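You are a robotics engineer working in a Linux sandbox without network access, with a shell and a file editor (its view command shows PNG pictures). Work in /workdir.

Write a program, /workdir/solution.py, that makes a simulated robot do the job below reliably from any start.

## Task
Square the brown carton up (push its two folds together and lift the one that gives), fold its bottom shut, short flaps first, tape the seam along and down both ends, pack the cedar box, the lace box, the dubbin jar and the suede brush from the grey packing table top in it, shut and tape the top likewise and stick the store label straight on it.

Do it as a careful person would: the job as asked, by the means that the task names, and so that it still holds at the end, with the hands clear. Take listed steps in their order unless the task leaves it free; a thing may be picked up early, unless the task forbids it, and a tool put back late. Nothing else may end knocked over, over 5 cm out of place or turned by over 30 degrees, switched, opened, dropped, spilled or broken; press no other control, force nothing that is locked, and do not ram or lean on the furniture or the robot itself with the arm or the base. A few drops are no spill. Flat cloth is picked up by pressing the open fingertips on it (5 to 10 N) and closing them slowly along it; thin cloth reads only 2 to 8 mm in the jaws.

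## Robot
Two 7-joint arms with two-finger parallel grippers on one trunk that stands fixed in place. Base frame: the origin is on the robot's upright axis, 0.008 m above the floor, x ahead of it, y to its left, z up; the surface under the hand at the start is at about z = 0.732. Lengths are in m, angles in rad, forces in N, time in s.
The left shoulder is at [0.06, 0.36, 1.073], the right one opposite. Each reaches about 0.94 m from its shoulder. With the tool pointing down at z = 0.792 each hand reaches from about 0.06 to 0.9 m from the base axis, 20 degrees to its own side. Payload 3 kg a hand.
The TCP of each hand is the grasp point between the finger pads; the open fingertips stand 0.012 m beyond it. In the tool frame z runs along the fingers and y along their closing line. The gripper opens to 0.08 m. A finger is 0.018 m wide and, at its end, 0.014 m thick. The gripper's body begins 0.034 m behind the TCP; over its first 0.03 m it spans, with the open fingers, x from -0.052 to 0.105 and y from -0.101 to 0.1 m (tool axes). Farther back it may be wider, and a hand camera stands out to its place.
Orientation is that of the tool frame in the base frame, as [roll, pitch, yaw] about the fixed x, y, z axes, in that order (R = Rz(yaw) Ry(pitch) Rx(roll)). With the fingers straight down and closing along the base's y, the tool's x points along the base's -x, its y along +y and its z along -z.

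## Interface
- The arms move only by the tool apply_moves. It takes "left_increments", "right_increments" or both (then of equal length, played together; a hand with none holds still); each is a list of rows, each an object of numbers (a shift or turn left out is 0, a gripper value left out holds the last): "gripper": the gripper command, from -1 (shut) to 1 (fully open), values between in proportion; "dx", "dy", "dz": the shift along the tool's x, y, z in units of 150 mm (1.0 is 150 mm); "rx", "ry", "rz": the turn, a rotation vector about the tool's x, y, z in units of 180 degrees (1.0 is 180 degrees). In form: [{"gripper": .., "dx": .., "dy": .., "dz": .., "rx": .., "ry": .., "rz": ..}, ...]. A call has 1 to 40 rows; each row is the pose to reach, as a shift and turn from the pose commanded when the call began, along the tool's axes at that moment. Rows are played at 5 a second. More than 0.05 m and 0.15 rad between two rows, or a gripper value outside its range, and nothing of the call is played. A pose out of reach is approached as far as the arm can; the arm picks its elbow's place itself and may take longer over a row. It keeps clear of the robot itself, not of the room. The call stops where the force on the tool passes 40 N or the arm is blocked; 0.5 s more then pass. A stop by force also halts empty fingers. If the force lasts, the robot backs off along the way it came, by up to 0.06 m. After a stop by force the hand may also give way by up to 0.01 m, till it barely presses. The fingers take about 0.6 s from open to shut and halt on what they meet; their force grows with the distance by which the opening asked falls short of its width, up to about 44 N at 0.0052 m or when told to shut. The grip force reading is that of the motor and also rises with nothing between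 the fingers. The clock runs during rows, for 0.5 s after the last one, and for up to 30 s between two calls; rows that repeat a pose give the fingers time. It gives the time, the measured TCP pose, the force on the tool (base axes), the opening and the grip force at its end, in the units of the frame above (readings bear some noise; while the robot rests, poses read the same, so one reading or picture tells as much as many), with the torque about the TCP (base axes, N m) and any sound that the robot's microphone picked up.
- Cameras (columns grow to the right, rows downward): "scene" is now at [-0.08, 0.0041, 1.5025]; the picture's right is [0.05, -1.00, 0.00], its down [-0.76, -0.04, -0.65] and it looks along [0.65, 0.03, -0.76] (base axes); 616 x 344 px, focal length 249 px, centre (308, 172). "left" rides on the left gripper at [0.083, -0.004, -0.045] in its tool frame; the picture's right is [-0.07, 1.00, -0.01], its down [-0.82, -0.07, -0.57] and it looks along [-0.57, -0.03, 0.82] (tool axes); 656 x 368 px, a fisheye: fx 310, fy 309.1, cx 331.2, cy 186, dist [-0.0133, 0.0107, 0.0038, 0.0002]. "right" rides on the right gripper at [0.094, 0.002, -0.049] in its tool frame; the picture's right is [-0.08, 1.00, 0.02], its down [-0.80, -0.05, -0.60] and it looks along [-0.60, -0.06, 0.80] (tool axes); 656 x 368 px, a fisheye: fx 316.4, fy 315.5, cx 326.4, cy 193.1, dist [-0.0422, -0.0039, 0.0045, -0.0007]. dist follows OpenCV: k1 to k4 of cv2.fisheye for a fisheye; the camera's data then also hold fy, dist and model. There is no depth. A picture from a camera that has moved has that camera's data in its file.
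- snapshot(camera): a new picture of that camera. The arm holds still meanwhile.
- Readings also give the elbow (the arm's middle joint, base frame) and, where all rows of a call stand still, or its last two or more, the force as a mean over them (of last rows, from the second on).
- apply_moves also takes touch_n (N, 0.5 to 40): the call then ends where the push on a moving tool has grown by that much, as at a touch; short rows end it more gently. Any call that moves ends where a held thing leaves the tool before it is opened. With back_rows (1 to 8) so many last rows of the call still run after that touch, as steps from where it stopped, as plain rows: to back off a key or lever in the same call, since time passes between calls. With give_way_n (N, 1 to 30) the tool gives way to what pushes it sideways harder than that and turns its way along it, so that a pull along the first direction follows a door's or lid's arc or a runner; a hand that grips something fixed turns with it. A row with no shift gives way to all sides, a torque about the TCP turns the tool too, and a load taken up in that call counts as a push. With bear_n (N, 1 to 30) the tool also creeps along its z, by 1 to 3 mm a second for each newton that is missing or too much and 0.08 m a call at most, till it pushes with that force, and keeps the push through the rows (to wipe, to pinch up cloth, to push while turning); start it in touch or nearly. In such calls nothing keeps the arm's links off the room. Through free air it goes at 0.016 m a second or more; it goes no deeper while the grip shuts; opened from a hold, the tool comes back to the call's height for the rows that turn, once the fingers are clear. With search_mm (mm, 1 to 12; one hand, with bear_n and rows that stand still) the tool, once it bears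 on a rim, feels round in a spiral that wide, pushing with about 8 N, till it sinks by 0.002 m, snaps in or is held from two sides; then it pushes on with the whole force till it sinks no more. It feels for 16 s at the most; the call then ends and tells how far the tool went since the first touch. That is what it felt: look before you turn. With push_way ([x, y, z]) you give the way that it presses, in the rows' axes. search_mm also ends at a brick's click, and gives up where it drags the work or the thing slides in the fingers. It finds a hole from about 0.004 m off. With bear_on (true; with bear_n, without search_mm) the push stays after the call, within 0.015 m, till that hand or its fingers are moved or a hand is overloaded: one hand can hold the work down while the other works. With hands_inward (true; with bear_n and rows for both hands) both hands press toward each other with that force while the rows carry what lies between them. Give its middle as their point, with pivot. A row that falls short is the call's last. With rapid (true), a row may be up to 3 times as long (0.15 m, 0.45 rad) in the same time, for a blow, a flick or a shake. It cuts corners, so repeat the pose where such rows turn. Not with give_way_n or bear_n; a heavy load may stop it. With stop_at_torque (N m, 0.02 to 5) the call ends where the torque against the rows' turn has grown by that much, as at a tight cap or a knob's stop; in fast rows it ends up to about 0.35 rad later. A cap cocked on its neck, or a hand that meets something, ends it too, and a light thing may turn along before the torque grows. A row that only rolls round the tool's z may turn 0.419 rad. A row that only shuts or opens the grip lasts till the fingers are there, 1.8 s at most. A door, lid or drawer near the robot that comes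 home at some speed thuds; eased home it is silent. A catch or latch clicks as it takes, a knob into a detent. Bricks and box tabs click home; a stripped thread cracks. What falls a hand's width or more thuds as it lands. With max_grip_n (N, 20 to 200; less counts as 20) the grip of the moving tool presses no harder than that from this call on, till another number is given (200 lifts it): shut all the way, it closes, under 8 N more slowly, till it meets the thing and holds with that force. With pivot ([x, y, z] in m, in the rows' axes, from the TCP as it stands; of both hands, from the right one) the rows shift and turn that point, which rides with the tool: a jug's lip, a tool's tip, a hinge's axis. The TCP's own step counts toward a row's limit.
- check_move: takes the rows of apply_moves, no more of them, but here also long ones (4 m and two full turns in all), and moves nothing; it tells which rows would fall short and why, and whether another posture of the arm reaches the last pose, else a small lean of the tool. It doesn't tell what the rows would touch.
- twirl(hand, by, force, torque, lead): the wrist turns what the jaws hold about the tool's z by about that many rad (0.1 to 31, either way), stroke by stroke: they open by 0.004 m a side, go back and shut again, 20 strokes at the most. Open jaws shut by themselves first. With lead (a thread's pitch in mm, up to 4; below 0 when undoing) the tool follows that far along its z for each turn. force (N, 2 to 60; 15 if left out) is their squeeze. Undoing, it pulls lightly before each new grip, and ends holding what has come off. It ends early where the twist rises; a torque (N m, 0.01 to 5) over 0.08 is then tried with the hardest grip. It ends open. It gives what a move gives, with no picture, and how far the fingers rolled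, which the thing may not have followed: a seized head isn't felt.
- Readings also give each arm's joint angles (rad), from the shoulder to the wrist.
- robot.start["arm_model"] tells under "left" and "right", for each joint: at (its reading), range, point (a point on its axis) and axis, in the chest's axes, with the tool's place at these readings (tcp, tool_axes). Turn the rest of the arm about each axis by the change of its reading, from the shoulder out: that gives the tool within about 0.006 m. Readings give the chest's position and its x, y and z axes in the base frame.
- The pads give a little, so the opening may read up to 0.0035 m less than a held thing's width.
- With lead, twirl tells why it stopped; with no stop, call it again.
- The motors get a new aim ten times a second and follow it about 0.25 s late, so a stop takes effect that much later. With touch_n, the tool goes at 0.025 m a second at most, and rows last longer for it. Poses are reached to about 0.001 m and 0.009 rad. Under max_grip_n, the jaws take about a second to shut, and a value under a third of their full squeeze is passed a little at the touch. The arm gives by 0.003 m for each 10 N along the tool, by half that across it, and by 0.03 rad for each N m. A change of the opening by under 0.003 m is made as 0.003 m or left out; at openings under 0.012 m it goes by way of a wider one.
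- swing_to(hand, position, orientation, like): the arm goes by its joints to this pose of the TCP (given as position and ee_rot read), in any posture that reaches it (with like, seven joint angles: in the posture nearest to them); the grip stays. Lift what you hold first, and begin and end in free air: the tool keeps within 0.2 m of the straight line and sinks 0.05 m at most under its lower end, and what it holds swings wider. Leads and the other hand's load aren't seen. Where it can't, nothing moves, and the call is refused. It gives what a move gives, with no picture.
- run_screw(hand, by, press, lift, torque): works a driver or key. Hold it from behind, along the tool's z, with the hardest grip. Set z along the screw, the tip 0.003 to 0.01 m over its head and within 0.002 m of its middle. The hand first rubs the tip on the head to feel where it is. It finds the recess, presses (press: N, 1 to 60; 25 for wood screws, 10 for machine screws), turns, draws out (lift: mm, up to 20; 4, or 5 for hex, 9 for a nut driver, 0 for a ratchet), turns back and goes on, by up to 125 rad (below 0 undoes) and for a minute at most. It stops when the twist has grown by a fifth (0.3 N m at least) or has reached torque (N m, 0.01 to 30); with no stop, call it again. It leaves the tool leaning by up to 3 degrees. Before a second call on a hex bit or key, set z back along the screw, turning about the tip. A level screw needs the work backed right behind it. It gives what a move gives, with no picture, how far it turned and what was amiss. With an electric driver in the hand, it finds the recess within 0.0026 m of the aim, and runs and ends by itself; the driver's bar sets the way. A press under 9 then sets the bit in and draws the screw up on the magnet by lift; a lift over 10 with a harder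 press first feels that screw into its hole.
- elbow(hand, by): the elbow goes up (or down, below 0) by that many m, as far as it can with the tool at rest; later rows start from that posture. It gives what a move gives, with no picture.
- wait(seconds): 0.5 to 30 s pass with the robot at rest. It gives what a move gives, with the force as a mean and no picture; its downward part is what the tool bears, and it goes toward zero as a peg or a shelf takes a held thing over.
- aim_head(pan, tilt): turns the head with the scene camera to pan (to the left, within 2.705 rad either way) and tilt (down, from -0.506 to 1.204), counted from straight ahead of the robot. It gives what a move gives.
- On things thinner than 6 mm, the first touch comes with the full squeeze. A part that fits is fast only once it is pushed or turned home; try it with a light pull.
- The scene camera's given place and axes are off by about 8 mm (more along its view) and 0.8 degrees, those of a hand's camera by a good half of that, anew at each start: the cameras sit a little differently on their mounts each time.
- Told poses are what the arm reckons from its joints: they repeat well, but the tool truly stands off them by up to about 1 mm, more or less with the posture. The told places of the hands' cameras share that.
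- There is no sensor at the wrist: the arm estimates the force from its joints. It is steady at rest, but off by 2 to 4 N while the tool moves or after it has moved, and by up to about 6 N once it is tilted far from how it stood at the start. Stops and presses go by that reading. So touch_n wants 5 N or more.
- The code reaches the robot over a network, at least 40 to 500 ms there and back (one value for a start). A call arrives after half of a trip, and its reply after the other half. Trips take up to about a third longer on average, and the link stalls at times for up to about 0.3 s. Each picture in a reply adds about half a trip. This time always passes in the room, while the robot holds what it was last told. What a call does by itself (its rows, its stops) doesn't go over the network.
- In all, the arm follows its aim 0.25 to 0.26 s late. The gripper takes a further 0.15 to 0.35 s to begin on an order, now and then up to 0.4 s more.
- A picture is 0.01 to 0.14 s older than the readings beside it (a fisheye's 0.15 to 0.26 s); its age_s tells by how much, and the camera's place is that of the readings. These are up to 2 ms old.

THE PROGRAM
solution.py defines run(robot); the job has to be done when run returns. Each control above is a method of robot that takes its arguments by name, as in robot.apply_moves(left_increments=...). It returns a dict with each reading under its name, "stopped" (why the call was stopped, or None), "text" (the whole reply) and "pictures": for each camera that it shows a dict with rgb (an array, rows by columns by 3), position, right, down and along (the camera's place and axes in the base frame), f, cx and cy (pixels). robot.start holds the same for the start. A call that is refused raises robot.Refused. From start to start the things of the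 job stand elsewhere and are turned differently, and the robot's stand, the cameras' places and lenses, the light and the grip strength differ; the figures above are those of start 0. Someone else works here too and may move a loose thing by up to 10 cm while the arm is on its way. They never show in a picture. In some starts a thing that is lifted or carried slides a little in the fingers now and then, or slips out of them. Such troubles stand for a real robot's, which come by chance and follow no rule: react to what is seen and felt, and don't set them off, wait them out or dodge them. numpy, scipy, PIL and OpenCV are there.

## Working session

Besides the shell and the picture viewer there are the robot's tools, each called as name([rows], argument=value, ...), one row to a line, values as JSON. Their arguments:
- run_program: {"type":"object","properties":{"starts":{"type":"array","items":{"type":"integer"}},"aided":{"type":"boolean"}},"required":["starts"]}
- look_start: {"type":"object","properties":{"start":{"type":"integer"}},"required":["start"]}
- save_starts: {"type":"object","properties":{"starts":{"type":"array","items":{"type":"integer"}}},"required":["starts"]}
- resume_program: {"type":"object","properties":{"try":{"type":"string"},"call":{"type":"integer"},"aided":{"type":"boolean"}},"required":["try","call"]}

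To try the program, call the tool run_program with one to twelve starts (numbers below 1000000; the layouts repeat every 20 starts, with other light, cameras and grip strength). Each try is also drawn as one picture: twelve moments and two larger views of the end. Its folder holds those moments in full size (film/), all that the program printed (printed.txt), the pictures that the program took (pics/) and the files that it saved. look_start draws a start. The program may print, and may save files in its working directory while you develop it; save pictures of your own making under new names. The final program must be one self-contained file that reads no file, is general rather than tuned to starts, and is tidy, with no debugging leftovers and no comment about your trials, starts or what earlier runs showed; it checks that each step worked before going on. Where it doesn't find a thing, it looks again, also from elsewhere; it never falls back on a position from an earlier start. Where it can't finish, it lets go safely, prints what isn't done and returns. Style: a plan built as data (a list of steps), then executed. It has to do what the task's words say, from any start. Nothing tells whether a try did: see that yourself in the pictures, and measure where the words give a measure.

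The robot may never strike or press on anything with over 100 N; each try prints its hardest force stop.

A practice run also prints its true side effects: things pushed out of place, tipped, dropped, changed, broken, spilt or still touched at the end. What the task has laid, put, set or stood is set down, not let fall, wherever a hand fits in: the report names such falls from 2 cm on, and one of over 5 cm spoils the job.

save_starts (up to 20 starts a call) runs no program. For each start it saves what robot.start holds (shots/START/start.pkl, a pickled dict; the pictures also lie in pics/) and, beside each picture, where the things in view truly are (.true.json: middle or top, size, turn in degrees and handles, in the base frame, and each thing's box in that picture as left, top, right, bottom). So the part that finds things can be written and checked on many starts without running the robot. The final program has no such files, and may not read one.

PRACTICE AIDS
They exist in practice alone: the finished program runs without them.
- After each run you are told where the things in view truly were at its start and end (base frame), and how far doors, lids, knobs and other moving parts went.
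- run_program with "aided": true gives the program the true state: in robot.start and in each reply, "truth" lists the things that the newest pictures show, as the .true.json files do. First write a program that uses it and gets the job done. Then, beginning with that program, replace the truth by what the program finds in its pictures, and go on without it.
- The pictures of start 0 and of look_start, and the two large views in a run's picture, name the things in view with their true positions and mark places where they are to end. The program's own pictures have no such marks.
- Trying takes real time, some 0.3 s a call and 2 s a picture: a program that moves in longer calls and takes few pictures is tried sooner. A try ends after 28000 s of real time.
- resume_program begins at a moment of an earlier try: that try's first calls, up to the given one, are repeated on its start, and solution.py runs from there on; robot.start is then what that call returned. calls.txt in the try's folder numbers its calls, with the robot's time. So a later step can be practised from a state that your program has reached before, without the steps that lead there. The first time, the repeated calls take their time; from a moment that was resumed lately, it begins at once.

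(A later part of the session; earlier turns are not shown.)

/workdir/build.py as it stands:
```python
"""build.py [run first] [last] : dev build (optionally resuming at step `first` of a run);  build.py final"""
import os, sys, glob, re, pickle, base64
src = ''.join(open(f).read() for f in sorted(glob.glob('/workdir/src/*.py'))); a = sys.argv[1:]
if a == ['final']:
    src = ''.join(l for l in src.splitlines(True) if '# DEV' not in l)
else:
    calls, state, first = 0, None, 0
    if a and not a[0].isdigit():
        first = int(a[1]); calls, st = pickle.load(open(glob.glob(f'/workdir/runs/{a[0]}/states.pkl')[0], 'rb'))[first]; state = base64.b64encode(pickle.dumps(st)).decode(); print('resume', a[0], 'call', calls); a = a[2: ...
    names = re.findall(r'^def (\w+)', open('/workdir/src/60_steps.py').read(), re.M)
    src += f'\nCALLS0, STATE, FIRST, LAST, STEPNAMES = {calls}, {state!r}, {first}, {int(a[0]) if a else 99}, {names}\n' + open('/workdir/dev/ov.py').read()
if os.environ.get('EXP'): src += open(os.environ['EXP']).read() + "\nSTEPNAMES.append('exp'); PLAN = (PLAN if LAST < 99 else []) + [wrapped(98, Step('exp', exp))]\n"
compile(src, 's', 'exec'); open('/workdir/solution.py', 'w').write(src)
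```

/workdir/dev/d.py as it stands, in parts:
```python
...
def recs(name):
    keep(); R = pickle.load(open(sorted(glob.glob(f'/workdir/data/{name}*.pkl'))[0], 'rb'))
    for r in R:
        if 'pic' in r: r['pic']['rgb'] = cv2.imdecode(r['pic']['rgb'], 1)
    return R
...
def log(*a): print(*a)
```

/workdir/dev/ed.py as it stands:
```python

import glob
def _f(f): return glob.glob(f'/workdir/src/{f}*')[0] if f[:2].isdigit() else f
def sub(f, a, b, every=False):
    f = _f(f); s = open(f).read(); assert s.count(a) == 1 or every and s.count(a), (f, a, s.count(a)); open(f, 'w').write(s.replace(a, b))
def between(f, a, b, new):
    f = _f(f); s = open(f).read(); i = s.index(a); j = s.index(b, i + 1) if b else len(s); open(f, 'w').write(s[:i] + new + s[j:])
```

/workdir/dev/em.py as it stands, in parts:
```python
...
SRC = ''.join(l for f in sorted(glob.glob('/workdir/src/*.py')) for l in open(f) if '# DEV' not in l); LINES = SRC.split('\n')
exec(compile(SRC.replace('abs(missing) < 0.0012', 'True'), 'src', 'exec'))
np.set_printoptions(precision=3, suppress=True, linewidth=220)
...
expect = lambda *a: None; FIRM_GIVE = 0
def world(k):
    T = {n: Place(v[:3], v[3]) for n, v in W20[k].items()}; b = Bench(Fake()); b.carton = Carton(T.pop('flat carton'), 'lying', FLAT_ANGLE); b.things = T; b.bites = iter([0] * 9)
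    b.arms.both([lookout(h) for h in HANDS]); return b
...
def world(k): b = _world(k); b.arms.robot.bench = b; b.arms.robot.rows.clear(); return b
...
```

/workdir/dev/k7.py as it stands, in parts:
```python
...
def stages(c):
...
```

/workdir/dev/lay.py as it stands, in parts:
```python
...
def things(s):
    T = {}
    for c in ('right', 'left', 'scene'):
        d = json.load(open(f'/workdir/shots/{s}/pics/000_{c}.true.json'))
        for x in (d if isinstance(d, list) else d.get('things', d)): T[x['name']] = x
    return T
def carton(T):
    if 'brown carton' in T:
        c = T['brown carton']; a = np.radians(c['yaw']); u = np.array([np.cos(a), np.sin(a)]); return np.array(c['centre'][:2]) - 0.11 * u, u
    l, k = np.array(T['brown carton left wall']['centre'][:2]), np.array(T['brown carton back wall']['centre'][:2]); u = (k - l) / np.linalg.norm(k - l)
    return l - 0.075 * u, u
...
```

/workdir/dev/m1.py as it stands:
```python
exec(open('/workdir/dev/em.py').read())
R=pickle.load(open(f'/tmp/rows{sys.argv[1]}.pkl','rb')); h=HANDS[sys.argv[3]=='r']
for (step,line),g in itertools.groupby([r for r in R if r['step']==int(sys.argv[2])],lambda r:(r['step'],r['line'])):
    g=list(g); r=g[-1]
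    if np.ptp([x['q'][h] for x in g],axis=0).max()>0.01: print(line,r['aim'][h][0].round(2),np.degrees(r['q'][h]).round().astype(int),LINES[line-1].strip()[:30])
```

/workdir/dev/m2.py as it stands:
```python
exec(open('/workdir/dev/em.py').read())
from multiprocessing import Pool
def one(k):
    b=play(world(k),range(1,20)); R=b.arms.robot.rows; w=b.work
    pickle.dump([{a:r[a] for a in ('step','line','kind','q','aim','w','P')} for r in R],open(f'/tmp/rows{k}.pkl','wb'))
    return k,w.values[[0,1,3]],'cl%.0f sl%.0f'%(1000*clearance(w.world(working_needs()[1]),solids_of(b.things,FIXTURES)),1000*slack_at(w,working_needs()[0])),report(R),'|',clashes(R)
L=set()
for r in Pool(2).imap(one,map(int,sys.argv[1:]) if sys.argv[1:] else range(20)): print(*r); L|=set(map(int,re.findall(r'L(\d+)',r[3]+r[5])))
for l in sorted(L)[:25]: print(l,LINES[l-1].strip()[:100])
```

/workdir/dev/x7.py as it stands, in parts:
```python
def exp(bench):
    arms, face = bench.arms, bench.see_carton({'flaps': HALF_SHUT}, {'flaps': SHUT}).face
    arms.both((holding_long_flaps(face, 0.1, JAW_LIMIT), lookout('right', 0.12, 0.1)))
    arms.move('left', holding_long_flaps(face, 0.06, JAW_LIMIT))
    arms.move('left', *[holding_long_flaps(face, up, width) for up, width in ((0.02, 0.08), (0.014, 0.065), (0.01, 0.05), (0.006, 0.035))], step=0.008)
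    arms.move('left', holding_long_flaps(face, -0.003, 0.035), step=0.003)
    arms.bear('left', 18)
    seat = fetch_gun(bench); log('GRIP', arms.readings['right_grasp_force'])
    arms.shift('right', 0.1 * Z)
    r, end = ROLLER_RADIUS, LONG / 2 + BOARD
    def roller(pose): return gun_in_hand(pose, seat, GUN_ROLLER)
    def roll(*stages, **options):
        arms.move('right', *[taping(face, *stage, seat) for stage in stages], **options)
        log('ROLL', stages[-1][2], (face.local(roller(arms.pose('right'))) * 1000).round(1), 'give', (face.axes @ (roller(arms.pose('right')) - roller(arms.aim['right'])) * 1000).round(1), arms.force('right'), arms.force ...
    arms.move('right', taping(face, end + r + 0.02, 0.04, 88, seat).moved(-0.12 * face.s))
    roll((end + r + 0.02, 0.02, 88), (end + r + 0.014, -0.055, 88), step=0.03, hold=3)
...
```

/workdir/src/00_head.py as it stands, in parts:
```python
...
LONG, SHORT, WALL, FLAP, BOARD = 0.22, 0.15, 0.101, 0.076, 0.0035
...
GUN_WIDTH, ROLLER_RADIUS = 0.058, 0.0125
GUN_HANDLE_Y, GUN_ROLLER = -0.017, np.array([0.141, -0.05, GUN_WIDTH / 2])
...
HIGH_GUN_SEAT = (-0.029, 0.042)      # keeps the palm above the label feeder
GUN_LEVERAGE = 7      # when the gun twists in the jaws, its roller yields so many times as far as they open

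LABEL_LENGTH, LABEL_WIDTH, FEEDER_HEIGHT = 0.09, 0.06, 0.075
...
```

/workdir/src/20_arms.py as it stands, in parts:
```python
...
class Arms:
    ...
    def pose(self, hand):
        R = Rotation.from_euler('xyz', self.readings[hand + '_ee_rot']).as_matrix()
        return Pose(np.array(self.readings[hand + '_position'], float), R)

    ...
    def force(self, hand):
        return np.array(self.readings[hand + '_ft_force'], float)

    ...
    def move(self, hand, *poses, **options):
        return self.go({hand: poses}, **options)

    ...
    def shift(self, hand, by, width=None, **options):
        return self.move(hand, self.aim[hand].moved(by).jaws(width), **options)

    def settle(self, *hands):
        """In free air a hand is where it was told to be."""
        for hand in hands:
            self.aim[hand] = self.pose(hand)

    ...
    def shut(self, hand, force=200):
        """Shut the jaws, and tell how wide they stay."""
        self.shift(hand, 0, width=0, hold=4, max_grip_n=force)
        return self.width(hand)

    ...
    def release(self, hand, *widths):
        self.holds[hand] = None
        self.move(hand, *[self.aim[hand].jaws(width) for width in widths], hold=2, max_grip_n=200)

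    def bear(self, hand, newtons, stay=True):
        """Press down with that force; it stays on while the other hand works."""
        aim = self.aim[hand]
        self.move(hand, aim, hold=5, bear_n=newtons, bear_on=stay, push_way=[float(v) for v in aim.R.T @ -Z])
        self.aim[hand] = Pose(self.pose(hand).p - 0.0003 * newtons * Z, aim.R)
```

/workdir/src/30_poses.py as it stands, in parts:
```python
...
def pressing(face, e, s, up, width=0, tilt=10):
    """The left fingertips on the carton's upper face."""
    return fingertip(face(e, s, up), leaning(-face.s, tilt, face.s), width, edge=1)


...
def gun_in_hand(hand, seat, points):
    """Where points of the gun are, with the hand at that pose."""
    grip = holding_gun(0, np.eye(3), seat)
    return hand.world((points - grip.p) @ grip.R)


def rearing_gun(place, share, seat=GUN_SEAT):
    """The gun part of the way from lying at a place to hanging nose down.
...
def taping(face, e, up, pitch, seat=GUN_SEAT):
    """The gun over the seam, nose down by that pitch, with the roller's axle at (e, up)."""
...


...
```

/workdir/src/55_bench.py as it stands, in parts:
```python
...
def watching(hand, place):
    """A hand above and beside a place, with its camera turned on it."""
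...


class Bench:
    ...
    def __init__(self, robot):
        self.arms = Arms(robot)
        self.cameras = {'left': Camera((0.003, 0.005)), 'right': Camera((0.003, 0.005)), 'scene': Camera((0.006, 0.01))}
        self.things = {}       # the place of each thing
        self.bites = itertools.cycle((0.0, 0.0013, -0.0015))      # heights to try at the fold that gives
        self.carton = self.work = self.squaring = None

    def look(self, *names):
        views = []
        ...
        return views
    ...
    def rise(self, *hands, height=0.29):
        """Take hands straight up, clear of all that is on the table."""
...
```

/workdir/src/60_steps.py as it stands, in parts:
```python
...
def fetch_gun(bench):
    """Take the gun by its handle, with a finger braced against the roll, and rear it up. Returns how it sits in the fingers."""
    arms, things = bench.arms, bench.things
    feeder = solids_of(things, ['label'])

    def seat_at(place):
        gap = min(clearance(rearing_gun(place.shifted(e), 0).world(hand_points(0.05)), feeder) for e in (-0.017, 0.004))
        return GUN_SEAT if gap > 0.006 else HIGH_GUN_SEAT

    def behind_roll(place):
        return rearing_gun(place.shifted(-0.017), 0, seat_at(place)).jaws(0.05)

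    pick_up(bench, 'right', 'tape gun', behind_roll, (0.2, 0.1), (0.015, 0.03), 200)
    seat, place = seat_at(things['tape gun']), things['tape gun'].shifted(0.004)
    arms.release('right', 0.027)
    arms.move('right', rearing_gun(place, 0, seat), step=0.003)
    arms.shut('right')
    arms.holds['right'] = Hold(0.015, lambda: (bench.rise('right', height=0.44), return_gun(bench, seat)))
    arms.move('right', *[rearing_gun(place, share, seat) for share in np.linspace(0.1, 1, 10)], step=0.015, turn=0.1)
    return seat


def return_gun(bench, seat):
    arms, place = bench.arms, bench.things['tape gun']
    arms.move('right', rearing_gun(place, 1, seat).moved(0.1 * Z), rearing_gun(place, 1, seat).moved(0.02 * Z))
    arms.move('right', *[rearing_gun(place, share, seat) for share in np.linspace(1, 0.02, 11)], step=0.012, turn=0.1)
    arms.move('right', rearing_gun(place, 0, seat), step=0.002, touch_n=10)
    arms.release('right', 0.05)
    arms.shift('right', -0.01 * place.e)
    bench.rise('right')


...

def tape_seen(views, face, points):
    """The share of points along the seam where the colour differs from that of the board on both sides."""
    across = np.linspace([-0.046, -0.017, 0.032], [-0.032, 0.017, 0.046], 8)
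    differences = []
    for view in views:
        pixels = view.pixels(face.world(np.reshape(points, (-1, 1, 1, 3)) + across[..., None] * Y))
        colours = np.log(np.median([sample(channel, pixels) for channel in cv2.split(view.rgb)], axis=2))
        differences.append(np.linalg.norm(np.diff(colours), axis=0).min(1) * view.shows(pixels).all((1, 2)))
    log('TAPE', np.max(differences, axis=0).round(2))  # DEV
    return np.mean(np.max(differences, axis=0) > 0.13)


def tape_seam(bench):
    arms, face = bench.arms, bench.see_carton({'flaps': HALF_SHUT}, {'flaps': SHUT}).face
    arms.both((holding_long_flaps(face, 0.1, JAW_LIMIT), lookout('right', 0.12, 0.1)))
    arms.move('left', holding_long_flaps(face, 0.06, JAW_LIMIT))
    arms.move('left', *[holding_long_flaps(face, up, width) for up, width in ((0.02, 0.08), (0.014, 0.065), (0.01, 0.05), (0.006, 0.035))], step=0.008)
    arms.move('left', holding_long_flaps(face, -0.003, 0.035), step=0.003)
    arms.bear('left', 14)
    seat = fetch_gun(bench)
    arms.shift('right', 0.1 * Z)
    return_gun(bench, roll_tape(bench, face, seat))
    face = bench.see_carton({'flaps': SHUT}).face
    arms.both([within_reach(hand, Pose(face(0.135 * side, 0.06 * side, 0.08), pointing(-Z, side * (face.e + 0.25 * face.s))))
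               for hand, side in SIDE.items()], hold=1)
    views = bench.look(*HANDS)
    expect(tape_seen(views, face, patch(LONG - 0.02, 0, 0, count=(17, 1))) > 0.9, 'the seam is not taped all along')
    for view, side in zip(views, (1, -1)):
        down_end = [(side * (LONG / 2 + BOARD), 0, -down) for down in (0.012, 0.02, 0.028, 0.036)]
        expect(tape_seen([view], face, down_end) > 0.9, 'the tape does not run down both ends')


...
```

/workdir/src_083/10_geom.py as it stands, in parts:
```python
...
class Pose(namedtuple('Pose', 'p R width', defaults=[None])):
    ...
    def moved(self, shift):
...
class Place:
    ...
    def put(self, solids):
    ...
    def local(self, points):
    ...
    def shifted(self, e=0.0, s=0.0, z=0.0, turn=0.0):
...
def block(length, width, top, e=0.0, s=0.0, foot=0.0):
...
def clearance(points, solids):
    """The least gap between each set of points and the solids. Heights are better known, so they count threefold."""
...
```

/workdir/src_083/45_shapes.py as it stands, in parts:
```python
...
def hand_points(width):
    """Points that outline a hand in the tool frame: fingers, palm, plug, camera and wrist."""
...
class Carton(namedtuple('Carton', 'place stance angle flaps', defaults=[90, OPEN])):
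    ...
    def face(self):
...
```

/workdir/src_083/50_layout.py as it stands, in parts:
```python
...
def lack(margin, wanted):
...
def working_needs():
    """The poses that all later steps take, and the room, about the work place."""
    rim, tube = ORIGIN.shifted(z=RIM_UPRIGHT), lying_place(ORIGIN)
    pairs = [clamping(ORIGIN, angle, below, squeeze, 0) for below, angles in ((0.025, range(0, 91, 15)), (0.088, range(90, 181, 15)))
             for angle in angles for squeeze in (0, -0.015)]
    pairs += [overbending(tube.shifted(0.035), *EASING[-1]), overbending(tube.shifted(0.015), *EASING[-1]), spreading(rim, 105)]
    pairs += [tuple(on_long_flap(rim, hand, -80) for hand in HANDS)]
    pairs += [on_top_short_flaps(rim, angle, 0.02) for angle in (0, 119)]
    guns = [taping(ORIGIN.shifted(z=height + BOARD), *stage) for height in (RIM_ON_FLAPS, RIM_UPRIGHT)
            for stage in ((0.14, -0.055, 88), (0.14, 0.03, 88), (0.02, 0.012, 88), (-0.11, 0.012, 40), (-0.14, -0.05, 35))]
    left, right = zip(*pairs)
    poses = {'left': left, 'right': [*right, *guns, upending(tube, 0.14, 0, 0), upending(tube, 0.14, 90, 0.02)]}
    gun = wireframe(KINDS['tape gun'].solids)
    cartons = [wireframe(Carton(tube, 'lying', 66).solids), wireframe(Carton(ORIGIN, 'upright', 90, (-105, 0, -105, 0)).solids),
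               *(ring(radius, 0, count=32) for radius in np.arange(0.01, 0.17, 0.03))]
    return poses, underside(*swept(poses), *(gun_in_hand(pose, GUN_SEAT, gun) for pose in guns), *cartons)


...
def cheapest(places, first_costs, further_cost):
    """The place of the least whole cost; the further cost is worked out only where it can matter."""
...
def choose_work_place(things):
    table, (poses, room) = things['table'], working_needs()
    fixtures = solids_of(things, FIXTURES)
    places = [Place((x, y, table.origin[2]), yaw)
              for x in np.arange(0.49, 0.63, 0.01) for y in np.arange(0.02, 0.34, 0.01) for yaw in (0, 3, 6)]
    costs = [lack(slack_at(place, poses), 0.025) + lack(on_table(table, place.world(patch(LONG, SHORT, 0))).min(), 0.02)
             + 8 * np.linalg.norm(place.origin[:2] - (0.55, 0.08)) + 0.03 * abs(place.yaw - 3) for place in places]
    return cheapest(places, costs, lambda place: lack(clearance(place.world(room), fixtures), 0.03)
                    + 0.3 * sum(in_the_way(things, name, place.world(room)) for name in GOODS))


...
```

```bash
cd /workdir && cat > dev/rl.sh <<'E'
#!/bin/bash
# rl.sh run from to : log lines between two call numbers, right hand only
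awk -v a=$2 -v b=$3 '/^  #/{n=substr($1,2)+0} n>=a && n<=b' runs/$1/log.txt | sed -E 's/ l\*? \[[^]]*\] F\[[^]]*\] w[0-9.]+//' | cut -c1-${4:-170}
E
chmod +x dev/rl.sh; dev/rl.sh 084_start114 240 285; cat > dev/tg.py <<'E'
exec(open('/workdir/dev/d.py').read())
last=None
for r in recs(sys.argv[1]):
    g=r['truth'].get(sys.argv[2] if len(sys.argv)>2 else 'red tape gun')
    if g:
        s=(np.round(g['centre'],3).tolist(),g['yaw'],g['tilt'])
        if s!=last: print(r['call'],*s)
        last=s
E
python3 dev/tg.py 084_start114; echo; python3 dev/tg.py 084_start111; grep -B2 '^FAIL' runs/084_start111/log.txt | sed -E 's/ l\*? \[[^]]*\] F\[[^]]*\] w[0-9.]+//' | cut -c1-200 | head -8
```

```text
  #240 t459 L1597 r [0.324 0.055 1.067] F[-2  0  3] w22.1 
  #241 t461 L1598 r [0.324 0.055 1.067] F[-2  0  2] w22.1 
  #242 t463 L1599 r [0.324 0.055 1.067] F[-2  0  2] w22.1 
  #243 t466 L1600 r* [0.287 0.053 1.042] F[ 0  0 -6] w22.1 
ROLL 35 [-133.489    0.655   -9.198] give [-0.754  0.655 -2.198] corr [ 1.265 -0.     0.   ] (np.float64(-0.04560064724598026), 0.033)
  #244 t468 L1601 r* [0.302 0.055 1.041] F[-5  0 -8] w22.1  heard: rip
ROLL 35 [-121.648    1.55   -12.439] give [-4.913  1.55  -5.439] corr [ 1.265 -0.     0.   ] (np.float64(-0.04560064724598026), 0.033)
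  #245 t470 L1602 r* [0.302 0.054 0.998] F[-6 -1 -4] w22.1  heard: rip
ROLL 35 [-120.859    1.279  -55.232] give [-5.124  1.279 -5.232] corr [ 1.265 -0.     0.   ] (np.float64(-0.04560064724598026), 0.033)
  #246 t473 L1603 r* [0.301 0.054 1.101] F[-2  0 -7] w22.1 
ROLL 45 [-144.415    0.295   29.268] give [ 0.32   0.295 -0.732] corr [ 1.265 -0.     0.   ] (np.float64(-0.04560064724598026), 0.033)
  #247 t474 L1604 r [0.301 0.054 1.1  ] F[-2  0 -7] w22.1 
  #248 t476 L1606 r [0.301 0.054 1.1  ] F[-2  0 -6] w22.1 
  #249 t479 L1607 r* [0.604 0.069 1.174] F[-1  0 -7] w22.1  heard: snap
ROLL 80 [50.782  1.418 68.529] give [-0.483  1.418 -1.471] corr [ 1.265 -0.     0.   ] (np.float64(-0.04560064724598026), 0.033)
GUN in hand [-0.047  0.017  0.002] tilt 90
  #252 t484 L1553 r* [ 0.507 -0.353  0.957] F[-2  0 -7] w22.1 
  #253 t489 L1554 r* [ 0.506 -0.351  0.898] F[-1  0 -2] w0.0 stopped in row 22 (right hand): the held thing left the tool; the commanded pose is now the measured one
FAIL Slipped('the right hand is empty') [1930, 1633, 1554, 348, 335, 382]
  #257 t492 L0 r* [ 0.516 -0.376  0.926] F[-1  1 -2] w0.0 
  #258 t493 L0 r [ 0.516 -0.376  0.926] F[-1  1 -2] w0.0 
  #259 t495 L0 r* [ 0.515 -0.375  1.087] F[-1  0 -2] w0.0 
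STEP 8 tape the bottom @259
  #260 t501 L1625 r* [ 0.553 -0.159  1.067] F[ 0  1 -1] w79.8 
  #264 t504 L1625 r [ 0.554 -0.159  1.067] F[-1  0 -1] w79.8 
CARTON on flaps [0.556 0.069] 3.3 87.2 [90 90 90 90] agr 0.68 0.80 | true [0.556 0.069 0.863] yaw 3.0 tilt 90 bbf=90 bw=93 fbf=90 lbf=90 lw=87 rbf=90 rw=87
  #265 t508 L1626 r* [ 0.5  -0.37  1.15] F[ 0  1 -1] w79.8 
  #266 t509 L1627 r [ 0.499 -0.37   1.151] F[ 0  1 -1] w79.8 
  #267 t511 L1628 r [ 0.5   -0.37   1.151] F[ 0  1 -1] w79.8 
  #268 t512 L1629 r [ 0.5   -0.37   1.151] F[ 0  1 -1] w79.8 
  #269 t514 L1630 r [ 0.499 -0.37   1.151] F[ 0  1 -1] w79.8 
  #270 t517 L1335 r* [ 0.502 -0.35   0.97 ] F[ 0  2 -2] w79.8 
FIND tape gun none
  #272 t520 L1335 r* [ 0.502 -0.351  1.026] F[ 0  1 -1] w79.8 
FIND tape gun none
  #274 t521 L1335 r* [ 0.502 -0.351  1.026] F[ 0  1 -1] w79.8 
  #275 t523 L1335 r* [ 0.381 -0.47   1.151] F[-2  3 -2] w79.8 
FIND tape gun none
  #278 t526 L1335 r* [ 0.581 -0.369  1.15 ] F[-1  2 -2] w79.8 
FIND tape gun [  0.452  -0.375 -45.547] [1.27 0.33] [-4.  8.]
  #281 t530 L1335 r* [ 0.408 -0.354  0.97 ] F[1 0 1] w79.8 
FIND tape gun none
  #283 t532 L1335 r* [ 0.409 -0.354  1.027] F[ 0  1 -2] w79.8 
FIND tape gun none
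  #285 t534 L1335 r* [ 0.38 -0.47  1.15] F[-1  1  0] w79.8 
FIND tape gun none
2 [0.549, -0.37, 0.766] -45.0 0
229 [0.739, 0.078, 1.005] -8.0 90
230 [0.739, 0.078, 1.004] -7.0 90
250 [0.629, 0.073, 1.131] 1.0 90
254 [0.463, -0.381, 0.779] -27.0 166
255 [0.455, -0.386, 0.765] -28.0 177
256 [0.456, -0.383, 0.764] -28.0 174
435 [0.475, -0.306, 0.764] -38.0 175

7 [0.551, -0.207, 0.773] -17.0 0
144 [0.733, 0.094, 1.009] 58.0 92
164 [0.337, 0.043, 1.038] 9.0 91
172 [0.395, -0.051, 0.794] 178.0 90
  #163 t285 L1601 r* [0.288 0.031 1.055] F[ 3  2 -4] w22.9 
ROLL 35 [-126.381    1.563   -4.933] give [-0.197  1.563  2.067] corr [-8.183  0.     0.   ] (np.float64(-0.048524306373240594), 0.033)
FAIL Trouble('the roller does not bear on the carton') [1930, 1633, 1601, 1580]
--
FIND tape gun [  0.391  -0.043 163.539] [1.4  0.37] [-4.  8.]
  #192 t325 L1335 r* [ 0.445 -0.051  1.151] F[ 1 -1  1] w79.9  right hand out of reach, approached as far as the arm can: row 21 (row 21: the arm would meet the other arm; short by 0.013 m and 0.105 r
FAIL Blocked('out of reach') [1930, 1631, 1544, 1335, 1253, 348, 343]
--
```

```bash
cd /workdir && ls runs/084_start114; cat runs/084_start114/printed.txt | cut -c1-200; tail -3 runs/084_start114/calls.txt | cut -c1-200; for d in runs/0[678]*; do [ -f $d/log.txt ] && grep -H 'left the tool' $d/log.txt | sed -E 's/F\[[^]]*\]//g; s/log.txt//; s/; the commanded.*//; s/the held thing left the tool//' | cut -c6-170; done; python3 dev/tg.py 083_start111;  python3 dev/tg.py 084_start102
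```

```text
calls.txt
film
film.png
log.txt
pics
printed.txt
solution.py
states.pkl
Trying to square the carton up: the carton does not stay open
Trying to square the carton up: the carton does not stay open
Trying to tape the bottom: the right hand is empty
Trying to tape the bottom: the tape gun does not stay where it is seen
Trying to tape the bottom: the tape gun is nowhere to be seen
Trying to tape the bottom: the tape gun is nowhere to be seen
Trying to tape the bottom: the tape gun is nowhere to be seen
Trying to tape the bottom: the tape gun is nowhere to be seen
Not done: tape the bottom; turn the carton over; bend the long top flaps out; pack the suede brush; pack the cedar box; pack the lace box; pack the dubbin jar; fold the short top flaps; fold the long 
465 747.9 s apply_moves
466 749.4 s apply_moves
467 750.9 s apply_moves
075_start110/:  #267 t550 L1511 l* [0.507 0.44  0.898]  w42.0 r [ 0.569 -0.155  1.071]  w80.1 stopped in row 4 (left hand): 
083_start111/:  #177 t278 L1546 l [0.514 0.076 0.936]  w33.8 r* [ 0.5   -0.21   0.873]  w3.6 stopped in row 9 (right hand): 
083_start111/:  #257 t413 L1546 l [0.534 0.057 0.936]  w34.9 r* [ 0.473 -0.235  0.847]  w0.0 stopped in row 6 (right hand): 
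084_start114/:  #253 t489 L1554 l [0.554 0.3   1.066]  w80.1 r* [ 0.506 -0.351  0.898]  w0.0 stopped in row 22 (right hand): 
7 [0.551, -0.207, 0.773] -17.0 0
178 [0.51, -0.227, 0.773] -12.0 0
209 [0.757, 0.08, 1.007] 43.0 92
210 [0.756, 0.08, 1.007] 46.0 92
228 [0.385, 0.074, 1.022] 2.0 91
241 [0.515, -0.226, 0.773] -12.0 0
258 [0.506, -0.23, 0.773] -11.0 0
2 [0.412, -0.326, 0.775] -23.0 0
172 [0.672, 0.092, 0.942] 26.0 91
173 [0.672, 0.092, 0.942] 27.0 91
194 [0.283, 0.067, 0.976] 5.0 91
202 [0.507, -0.099, 0.773] -158.0 175
203 [0.507, -0.098, 0.773] -158.0 176
215 [0.51, -0.102, 0.773] -159.0 176
217 [0.51, -0.103, 0.773] -159.0 175
218 [0.511, -0.104, 0.773] -159.0 175
219 [0.51, -0.102, 0.773] -159.0 176
220 [0.511, -0.103, 0.773] -159.0 176
231 [0.518, -0.113, 0.773] -160.0 174
232 [0.518, -0.112, 0.773] -160.0 175
233 [0.518, -0.111, 0.773] -160.0 176
244 [0.521, -0.116, 0.773] -161.0 176
245 [0.521, -0.117, 0.773] -161.0 174
246 [0.521, -0.117, 0.773] -161.0 175
247 [0.521, -0.115, 0.773] -161.0 176
248 [0.522, -0.117, 0.773] -161.0 176
249 [0.522, -0.118, 0.773] -161.0 174
253 [0.523, -0.12, 0.773] -161.0 174
254 [0.523, -0.119, 0.773] -161.0 175
255 [0.523, -0.118, 0.773] -161.0 176
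265 [0.525, -0.12, 0.773] -160.0 176
266 [0.525, -0.121, 0.773] -160.0 175
267 [0.525, -0.122, 0.773] -160.0 175
268 [0.525, -0.122, 0.773] -160.0 174
269 [0.525, -0.122, 0.773] -160.0 175
270 [0.525, -0.121, 0.773] -160.0 176
274 [0.526, -0.121, 0.773] -159.0 176
275 [0.526, -0.122, 0.773] -159.0 176
276 [0.526, -0.123, 0.773] -159.0 175
286 [0.528, -0.123, 0.773] -158.0 176
287 [0.528, -0.125, 0.773] -158.0 176
288 [0.528, -0.126, 0.773] -158.0 174
289 [0.528, -0.124, 0.773] -158.0 176
291 [0.528, -0.125, 0.773] -158.0 175
295 [0.529, -0.126, 0.773] -157.0 176
296 [0.529, -0.127, 0.773] -157.0 174
297 [0.529, -0.126, 0.773] -157.0 175
303 [0.531, -0.128, 0.773] -156.0 174
304 [0.53, -0.126, 0.773] -156.0 176
307 [0.531, -0.128, 0.773] -155.0 176
308 [0.531, -0.129, 0.773] -155.0 174
309 [0.531, -0.127, 0.773] -155.0 176
310 [0.531, -0.129, 0.773] -155.0 174
311 [0.531, -0.128, 0.773] -155.0 176
312 [0.531, -0.127, 0.773] -155.0 176
```

```bash
cd /workdir && awk '/^STEP 8/{c++} c==1' runs/084_start118/log.txt | sed -n '4,20p' | cut -c1-190; python3 dev/tg.py 084_start118 | head -5;  python3 dev/tg.py 084_start118 'store label' | head -2; grep -n -A14 'def hand_points' src/45_shapes.py src/10_geom.py | cut -d- -f3- | cut -c1-170
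```

```text
CARTON on flaps [0.515 0.179] 4.1 86.6 [60 90 45 90] agr 0.75 0.62 | true [0.515 0.177 0.858] yaw 4.0 tilt 90 bbf=44 bw=92 fbf=52 lbf=89 lw=88 rbf=89 rw=88
  #147 t256 L1626 l* [0.453 0.175 1.024] F[1 2 2] w80.1 r* [ 0.5  -0.37  1.15] F[ 0  1 -1] w80.1 
  #148 t256 L1627 l* [0.453 0.174 0.985] F[-1  0  0] w80.1 r [ 0.5   -0.369  1.15 ] F[-1  0  1] w80.1 
  #149 t259 L1628 l* [0.453 0.174 0.932] F[-2  0  9] w35.0 r [ 0.5  -0.37  1.15] F[-2  0  0] w80.1 
  #150 t260 L1629 l* [0.453 0.174 0.924] F[-2  0 11] w34.7 r [ 0.5  -0.37  1.15] F[-1  0  0] w80.1 
  #151 t262 L1630 l* [0.453 0.174 0.924] F[-4  0 15] w34.7 r [ 0.499 -0.37   1.15 ] F[-1  0  0] w80.1 
  #152 t265 L1335 l [0.453 0.174 0.924] F[-3  0 12] w34.7 r* [0.576 0.014 0.965] F[0 1 0] w80.1 
FIND tape gun [ 0.625  0.024 -8.272] [2.83 0.77] [-0.  1.]
  #154 t267 L1335 l [0.453 0.174 0.926] F[0 1 6] w35.3 r* [0.577 0.014 0.877] F[-1  0  2] w80.1 stopped in row 5 (right hand): the force on the tool passed its limit at 60 N (the readings ar
FAIL Blocked('stopped in row 5 (right hand): the force on the tool passed its limit at 60 N (the readings are from after the stop); the commanded pose is now the measured one') [1930, 1631, 
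  #158 t269 L0 l [0.453 0.174 0.926] F[0 2 8] w35.3 r* [0.577 0.014 0.917] F[ 1 -1 -1] w80.1 
  #159 t271 L0 l* [0.447 0.173 0.964] F[ 0 -1  4] w35.7 r [0.577 0.014 0.917] F[ 0 -1 -1] w80.1 
  #160 t272 L0 l* [0.447 0.174 1.045] F[0 0 2] w35.3 r [0.577 0.014 0.917] F[-2  0  0] w80.1  left hand out of reach, approached as far as the arm can: row 3 (row 3: the arm would meet the o
  #161 t274 L0 l [0.447 0.174 1.045] F[0 0 2] w35.3 r* [0.577 0.015 1.083] F[0 1 0] w80.1 
6 [0.625, 0.023, 0.761] -8.0 0
2 [0.725, -0.202, 0.807] -43.0 0
src/45_shapes.py:11:def hand_points(width):
    """Points that outline a hand in the tool frame: fingers, palm, plug, camera and wrist."""
    return wireframe(fingers(width) + [block(0.042, 0.204, -0.06, foot=-0.035), block(0.06, 0.204, -0.105, foot=-0.06),
                                       block(0.024, 0.03, -0.09, -0.04, foot=-0.045),
                                       block(0.04, 0.034, -0.09, 0.099, foot=-0.052), drum(0.05, -0.27, foot=-0.105)])


def carton_panels(angle, lower, upper):
    """Walls and flaps about the carton's middle, with the long walls along x and the creases between them along z.

    angle is that between the walls. lower and upper tell how far the flaps are folded in, in the order -y, +x, +y, -x.
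    """
    slant = SHORT / 2 * np.array([cos(angle), sin(angle), 0])
    corners = [-LONG / 2 * X - slant, LONG / 2 * X - slant, LONG / 2 * X + slant, -LONG / 2 * X + slant]
    panels = []
```

```bash
cd /workdir
cat > /tmp/e.py <<'E'
exec(open('/workdir/dev/ed.py').read())
sub('00', "GUN_LEVERAGE = 7      # when the gun twists in the jaws, its roller yields so many times as far as they open\n", "")
between('60', 'def return_gun', 'def tape_seen', '''def lower_gun(arms, pose):
    """Bring the hanging gun down to a pose from above. Tells by how much it meets something too early, as when it has slid."""
    arms.move('right', pose.moved(0.11 * Z), hold=1)
    if not arms.move('right', pose, step=0.005, touch_n=8):
        return 0
    arms.bear('right', 5, stay=False)
    return arms.pose('right').p[2] - pose.p[2]


def return_gun(bench, seat):
    arms, place = bench.arms, bench.gun_place
    early = lower_gun(arms, rearing_gun(place, 1, seat))
    seat = (seat[0] - (early + 0.003) * (early > 0.002), seat[1])
    arms.move('right', *[rearing_gun(place, share, seat) for share in np.linspace(1, 0.02, 11)], step=0.012, turn=0.1)
    arms.move('right', rearing_gun(place, 0, seat), step=0.002, touch_n=10)
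    arms.release('right', 0.05)
    bench.things['tape gun'], bench.gun_place = place, None
    arms.shift('right', -0.01 * place.e)
    bench.rise('right')


def roll_tape(bench, face, seat):
    """Roll the tape up the far end, along the seam and down the near end, while the left hand holds the flaps shut."""
    arms, r, end = bench.arms, ROLLER_RADIUS, LONG / 2 + BOARD

    def roll(*stages, **options):
        arms.move('right', *[taping(face, *stage, seat) for stage in stages], **options)
        log('ROLL', stages[-1][2], (face.local(gun_in_hand(arms.pose('right'), seat, GUN_ROLLER)) * 1000).round(1), 'give', (face.axes @ (gun_in_hand(arms.pose('right'), seat, GUN_ROLLER) - gun_in_hand(arms.aim['right'], seat, GUN_ROLLER)) * 1000).round(1), round(seat[0], 4))  # DEV

    def press(side, up, pitch, softness):
        """Press the roller on an end wall; softness is in metres per newton. Tells where its axle is then aimed."""
        free, e, push = arms.force('right'), side * (end + r), 0
        for _ in range(3):
            e -= side * (9 - push) * softness
            roll((e, up, pitch), step=0.004, hold=2)
            push = side * (arms.force('right') - free) @ face.e
            if push > 7.5:
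                break
        expect(push > 3, 'the roller does not bear on the carton')
        return e

    over_seam = taping(face, end - 0.01, r + 0.008, 88, seat)
    arms.move('right', over_seam.moved(0.11 * Z - 0.17 * face.s))
    expect(lower_gun(arms, over_seam) < 0.002, 'the gun has slid in the fingers')
    roll((end + r + 0.02, r + 0.012, 88), (end + r + 0.014, -0.055, 88), step=0.02, hold=2)
    bench.look('right', 'scene')  # DEV
    e = press(1, -0.055, 88, 0.0011)
    roll((e, -0.003, 88), (end + r - 0.003, 0.008, 88), (end + 0.005, r + 0.015, 88), (end - 0.004, r + 0.015, 88), step=0.007)
    roll((end - 0.004, r + 0.004, 88), step=0.004)
    arms.bear('right', 6, stay=False)
    slid = face.local(gun_in_hand(arms.pose('right'), seat, GUN_ROLLER))[2] - r
    expect(abs(slid) < 0.02, 'the gun has slid in the fingers')
    seat = (seat[0] - slid, seat[1])
    roll((end - 0.01, r - 0.004, 88), (0.02, r - 0.004, 88), step=0.01, hold=1)
    arms.shift('left', 0.03 * Z, step=0.01)
    arms.shift('left', 0.2 * face.s + 0.05 * Z)
    arms.settle('left')
    roll((-0.045, r - 0.004, 80), (0.002 - end, r - 0.004, 72), (-end - 0.01, r, 70), step=0.01)
    roll(*[(-end - r - 0.008, r, pitch) for pitch in range(70, 9, -15)], step=0.02)
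    arms.move('left', pressing(face, 0.05, 0.2, 0.07, 0.06), pressing(face, 0.05, 0, 0.07, 0.06), pressing(face, 0.05, 0, 0.025, 0.06))
    arms.move('left', pressing(face, 0.05, 0, 0, 0.06), step=0.005)
    arms.bear('left', 18)
    roll((-end - r - 0.012, -0.007, 10), (-end - r - 0.006, -0.007, 10), step=0.005, hold=2)
    e = press(-1, -0.007, 10, 0.0006)
    roll((e + 0.001, -0.052, 10), step=0.007, hold=1)
    roll((-end - r - 0.015, -0.052, 10), (-end - r - 0.015, 0.04, 20), step=0.015)
    arms.shift('left', 0.04 * Z, step=0.015)
    arms.settle('left')
    arms.move('left', watching('left', bench.carton.place))
    roll((-0.11, 0.06, 40), (-0.05, 0.07, 60), (0.03, 0.07, 80))
    bench.look('right', 'scene')  # DEV
    return seat


''')
sub('60', "arms.bear('left', 14)\n    seat", "arms.bear('left', 18)\n    seat")
sub('60', "    seat, place = seat_at(things['tape gun']), things['tape gun'].shifted(0.004)\n", "    seat, place = seat_at(things['tape gun']), things['tape gun'].shifted(0.004)\n    bench.gun_place = bench.gun_place or things['tape gun']\n")
sub('55', "        self.carton = self.work = self.squaring = None\n", "        self.carton = self.work = self.squaring = None\n        self.gun_place = None      # where the tape gun is to go back to\n")
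sub('50', "(0.02, 0.012, 88), (-0.11, 0.012, 40), (-0.14, -0.05, 35))]", "(0.1, 0.13, 88), (-0.135, 0.012, 40), (-0.14, -0.052, 10))]")
sub('50', """    return cheapest(places, costs, lambda place: lack(clearance(place.world(room), fixtures), 0.03)
""", """    at_gun = np.vstack([rearing_gun(things['tape gun'].shifted(e), share).world(hand_points(0.05))
                        for e, share in ((-0.017, 0), (0, 0), (0, 0.25), (0, 0.5), (0, 1))])
    held_shut = [block(LONG + 0.01, SHORT + 0.01, 0.4), block(0.15, 0.21, 0.4, -0.11)]
    return cheapest(places, costs, lambda place: lack(clearance(place.world(room), fixtures), 0.03)
                    + lack(clearance(at_gun, place.put(held_shut)), 0.025)
""")
sub('/workdir/dev/em.py', "SRC.replace('abs(missing) < 0.0012', 'True')", "SRC.replace('push > 7.5', 'True')")
E
python3 /tmp/e.py && time OMP_NUM_THREADS=1 python3 dev/m2.py
```

```text
0 [0.58 0.08 0.  ] cl30 sl37  | 
1 [0.54 0.08 6.  ] cl32 sl32  | 
2 [0.49 0.1  3.  ] cl34 sl34 s8L1622r:J5=3 s17L1337r:J4=4 | 
3 [0.51 0.18 0.  ] cl25 sl24  | 
4 [0.56 0.04 0.  ] cl47 sl24 s8L1622r:J4=8 | 
5 [0.53 0.08 3.  ] cl87 sl31  | 
6 [0.55 0.11 6.  ] cl27 sl37  | 
7 [0.58 0.04 3.  ] cl47 sl30  | s8L1572r:label=2 s17L1572r:label=2
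8 [0.56 0.11 3.  ] cl28 sl31  | 
9 [0.55 0.06 3.  ] cl49 sl30 s1L1366l:J4=5 | 
10 [0.56 0.09 3.  ] cl107 sl43  | 
11 [0.55 0.08 6.  ] cl25 sl33  | 
12 [0.6  0.07 6.  ] cl59 sl20 s8L1555r:J4=8!3 s17L1555r:J4=8!3 | 
13 [0.54 0.11 3.  ] cl29 sl45 s1L1364l:J7=0 | 
14 [0.55 0.08 3.  ] cl38 sl44 s8L1622r:J5=7 | 
15 [0.55 0.08 3.  ] cl47 sl42  | 
16 [0.53 0.08 3.  ] cl41 sl31  | 
17 [0.49 0.11 0.  ] cl30 sl57 s8L1561r:J2=0!63 s11L1695l:J4=7 | 
18 [0.51 0.21 3.  ] cl11 sl1  | 
19 [0.52 0.08 3.  ] cl74 sl32  | 
1337 arms.move(hand, pose.moved(0.035 * Z))
1364 arms.move(hand, pose.jaws(0), step=0.002, touch_n=9)
1366 bench.rise(hand)
1555 arms.move('right', *[rearing_gun(place, share, seat) for share in np.linspace(0.1, 1, 10)], step=0.0
1561 arms.move('right', pose.moved(0.11 * Z), hold=1)
1572 arms.move('right', *[rearing_gun(place, share, seat) for share in np.linspace(1, 0.02, 11)], step=0.
1622 roll((-end - r - 0.015, -0.052, 10), (-end - r - 0.015, 0.04, 20), step=0.015)
1695 bench.rise('left')
real	0m54.447s
user	1m42.676s
sys	0m0.215s
```

```bash
cd /workdir && python3 build.py 084_start103 8 9; OMP_NUM_THREADS=1 python3 dev/m1.py 17 8 r | cut -c1-170 | tail -32
```

```text
resume 084_start103 call 135
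1643 [ 0.5  -0.37  1.15] [-10 -22   8 129   3  72  -4] arms.both((holding_long_flaps(
1336 [ 0.5  -0.22  0.87] [ -5   6  21 146  -5  28  15] pose = hold(bench.hover(hand, 
1337 [ 0.5  -0.22  0.81] [ -2  17  17 145 -15  19  23] arms.move(hand, pose.moved(0.0
1338 [ 0.5  -0.22  0.77] [  1  23  12 143 -20  15  26] if not arms.move(hand, pose, s
1552 [ 0.52 -0.22  0.77] [  1  25  13 139 -19  17  25] arms.move('right', rearing_gun
1555 [ 0.52 -0.22  0.93] [-42  29  34 133  73  81  11] arms.move('right', *[rearing_g
1649 [ 0.52 -0.22  1.03] [-46  12  38 136  78  89  20] arms.shift('right', 0.1 * Z)
1600 [ 0.62 -0.06  1.22] [-35   9  48 113  90  75  58] arms.move('right', over_seam.m
1561 [0.62 0.11 1.22] [-15  24  53  99  90  51  58] arms.move('right', pose.moved(
1562 [0.62 0.11 1.11] [-13  33  51 103  91  50  45] if not arms.move('right', pose
1602 [0.66 0.11 1.03] [-9 45 46 95 86 50 42] roll((end + r + 0.02, r + 0.01
1603 [0.63 0.11 1.03] [-11  42  48 100  89  50  39] e = press(1, -0.055, 88, 0.001
1604 [0.63 0.11 1.12] [-13  33  51 102  90  50  46] roll((e, -0.003, 88), (end + r
1605 [0.63 0.11 1.11] [-13  34  50 102  90  50  45] roll((end - 0.004, r + 0.004, 
1610 [0.54 0.11 1.1 ] [-20  22  58 118 103  52  37] roll((end - 0.01, r - 0.004, 8
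1614 [0.34 0.11 1.11] [-15 -25  61 149 136  74  25] roll((-0.045, r - 0.004, 80), 
1615 [0.19 0.11 1.  ] [ -4 -24  77 163 162  76 -51] roll(*[(-end - r - 0.008, r, p
1619 [0.19 0.11 0.98] [-14 -19  85 163 161  78 -56] roll((-end - r - 0.012, -0.007
1620 [0.2  0.11 0.98] [-18 -18  86 162 159  78 -56] e = press(-1, -0.007, 10, 0.00
1621 [0.2  0.11 0.93] [-41 -24 112 161 164  87 -56] roll((e + 0.001, -0.052, 10), 
1622 [0.2  0.11 1.05] [-53  32 116 157 150  45 -78] roll((-end - r - 0.015, -0.052
1626 [0.52 0.11 1.17] [-21  95 115  95 125 -31 -44] roll((-0.11, 0.06, 40), (-0.05
1561 [ 0.52 -0.22  1.04] [-71  99  93 114 164 -33 -95] arms.move('right', pose.moved(
1562 [ 0.52 -0.22  0.93] [ -71   99   80  110  164  -33 -109] if not arms.move('right', pose
1572 [ 0.51 -0.22  0.78] [   7   42   14  105  164  -33 -155] arms.move('right', *[rearing_g
1573 [ 0.51 -0.22  0.77] [   8   42   13  105  164  -33 -155] arms.move('right', rearing_gun
1577 [ 0.5  -0.22  1.03] [ -27   13   51  113  164  -33 -154] bench.rise('right')
1651 [ 0.49 -0.12  1.07] [  29    7    8  110  164  -33 -209] face = bench.see_carton({'flap
1652 [0.35 0.05 1.  ] [  27   20   34  105  164  -33 -127] arms.both([within_reach(hand, 
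```

resume_program(try="084_start103", call=135, aided=true)

```text
start 103: the program ran to its end; ended at 621 s after 171 calls; force stops 1, the hardest at 40 N; side effects: none; picture: runs/086_start103/film.png
truly, at the start (base frame, m): cedar box middle [0.641, 0.515, 0.763], turned -10.0 degrees; brown carton inside top [0.641, 0.315, 0.823], turned -173.0 degrees; lace box middle [0.527, 0.458, 0.758], turned -99.0 degrees; dubbin jar middle [0.558, 0.667, 0.767], turned 76.0 degrees; suede brush middle [0.43, 0.589, 0.761], turned -93.0 degrees; store label middle [0.671, -0.254, 0.82], turned -76.0 degrees; brown carton back top flap middle [0.508, 0.164, 0.756], turned to 0.0 degrees (shut 90.0, open 0.0); brown carton right top flap middle [0.473, 0.164, 0.749], turned to -0.0 degrees (shut 90.0, open 0.0); brown carton front top flap middle [0.657, 0.182, 0.747], turned to 0.0 degrees (shut 90.0, open 0.0); brown carton left top flap middle [0.691, 0.19, 0.753], turned to 0.0 degrees (shut 90.0, open 0.0); brown carton back wall middle [0.498, 0.252, 0.756], turned to 178.0 degrees (shut 90.0, open 0.0); red tape gun middle [0.643, -0.103, 0.774], turned 24.0 degrees; brown carton right wall middle [0.463, 0.248, 0.749], turned to 2.0 degrees (shut 90.0, open 0.0); brown carton right bottom flap middle [0.453, 0.332, 0.749], turned to -0.0 degrees (shut 90.0, open 0.0); brown carton left wall middle [0.681, 0.274, 0.753], turned to 2.0 degrees (shut 90.0, open 0.0); brown carton back bottom flap middle [0.487, 0.34, 0.756], turned to 0.0 degrees (shut 90.0, open 0.0)
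truly, at the end (base frame, m): brown carton middle [0.505, 0.093, 0.871], turned 1.0 degrees; cedar box middle [0.641, 0.515, 0.763], turned -10.0 degrees; brown carton inside top [0.504, 0.169, 0.916], turned 1.0 degrees; lace box middle [0.425, 0.456, 0.758], turned -168.0 degrees; dubbin jar middle [0.558, 0.667, 0.767], turned 76.0 degrees; suede brush middle [0.43, 0.589, 0.761], turned -93.0 degrees; store label middle [0.671, -0.254, 0.82], turned -76.0 degrees; brown carton left bottom flap middle [0.434, 0.167, 0.918], turned to 90.0 degrees (shut 90.0, open 0.0); brown carton right bottom flap middle [0.581, 0.172, 0.918], turned to 90.0 degrees (shut 90.0, open 0.0); brown carton left wall middle [0.396, 0.168, 0.871], turned to 87.4 degrees (shut 90.0, open 0.0); brown carton right wall middle [0.62, 0.171, 0.871], turned to 87.4 degrees (shut 90.0, open 0.0); brown carton front bottom flap middle [0.505, 0.131, 0.922], turned to 90.3 degrees (shut 90.0, open 0.0); brown carton back bottom flap middle [0.51, 0.208, 0.922], turned to 90.3 degrees (shut 90.0, open 0.0); brown carton back wall middle [0.51, 0.246, 0.871], turned to 92.6 degrees (shut 90.0, open 0.0); brown carton left top flap middle [0.396, 0.168, 0.787], turned to -0.0 degrees (shut 90.0, open 0.0); brown carton right top flap middle [0.62, 0.171, 0.787], turned to -0.1 degrees (shut 90.0, open 0.0)
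truly, parts that move: brown carton back top flap turns from 90 (shut) to 0 (open) degrees: 0 at the start, 0 to 1.4 on the way, 0.9 at the end; brown carton right top flap turns from 90 (shut) to 0 (open) degrees: -0 at the start, -0.1 to -0 on the way, -0.1 at the end; brown carton front top flap turns from 90 (shut) to 0 (open) degrees: 0 at the start, 0 to 2.2 on the way, 1.2 at the end; brown carton left top flap turns from 90 (shut) to 0 (open) degrees: 0 at the start, 0 to 0 on the way, -0 at the end; brown carton back wall turns from 90 (shut) to 0 (open) degrees: 178 at the start, 92.5 to 178 on the way, 92.6 at the end; brown carton right wall turns from 90 (shut) to 0 (open) degrees: 2 at the start, 2 to 87.5 on the way, 87.4 at the end; brown carton right bottom flap turns from 90 (shut) to 0 (open) degrees: -0 at the start, -0 to 90 on the way, 90 at the end; brown carton left wall turns from 90 (shut) to 0 (open) degrees: 2 at the start, 2 to 87.5 on the way, 87.4 at the end
Trying to tape the bottom: the right hand is empty
Trying to tape the bottom: stopped in row 7 (right hand): the force on the tool passed its limit at 40 N (the readings are from after the stop); the commanded pose is now the measured one
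The carton is packed, taped and labelled.
```

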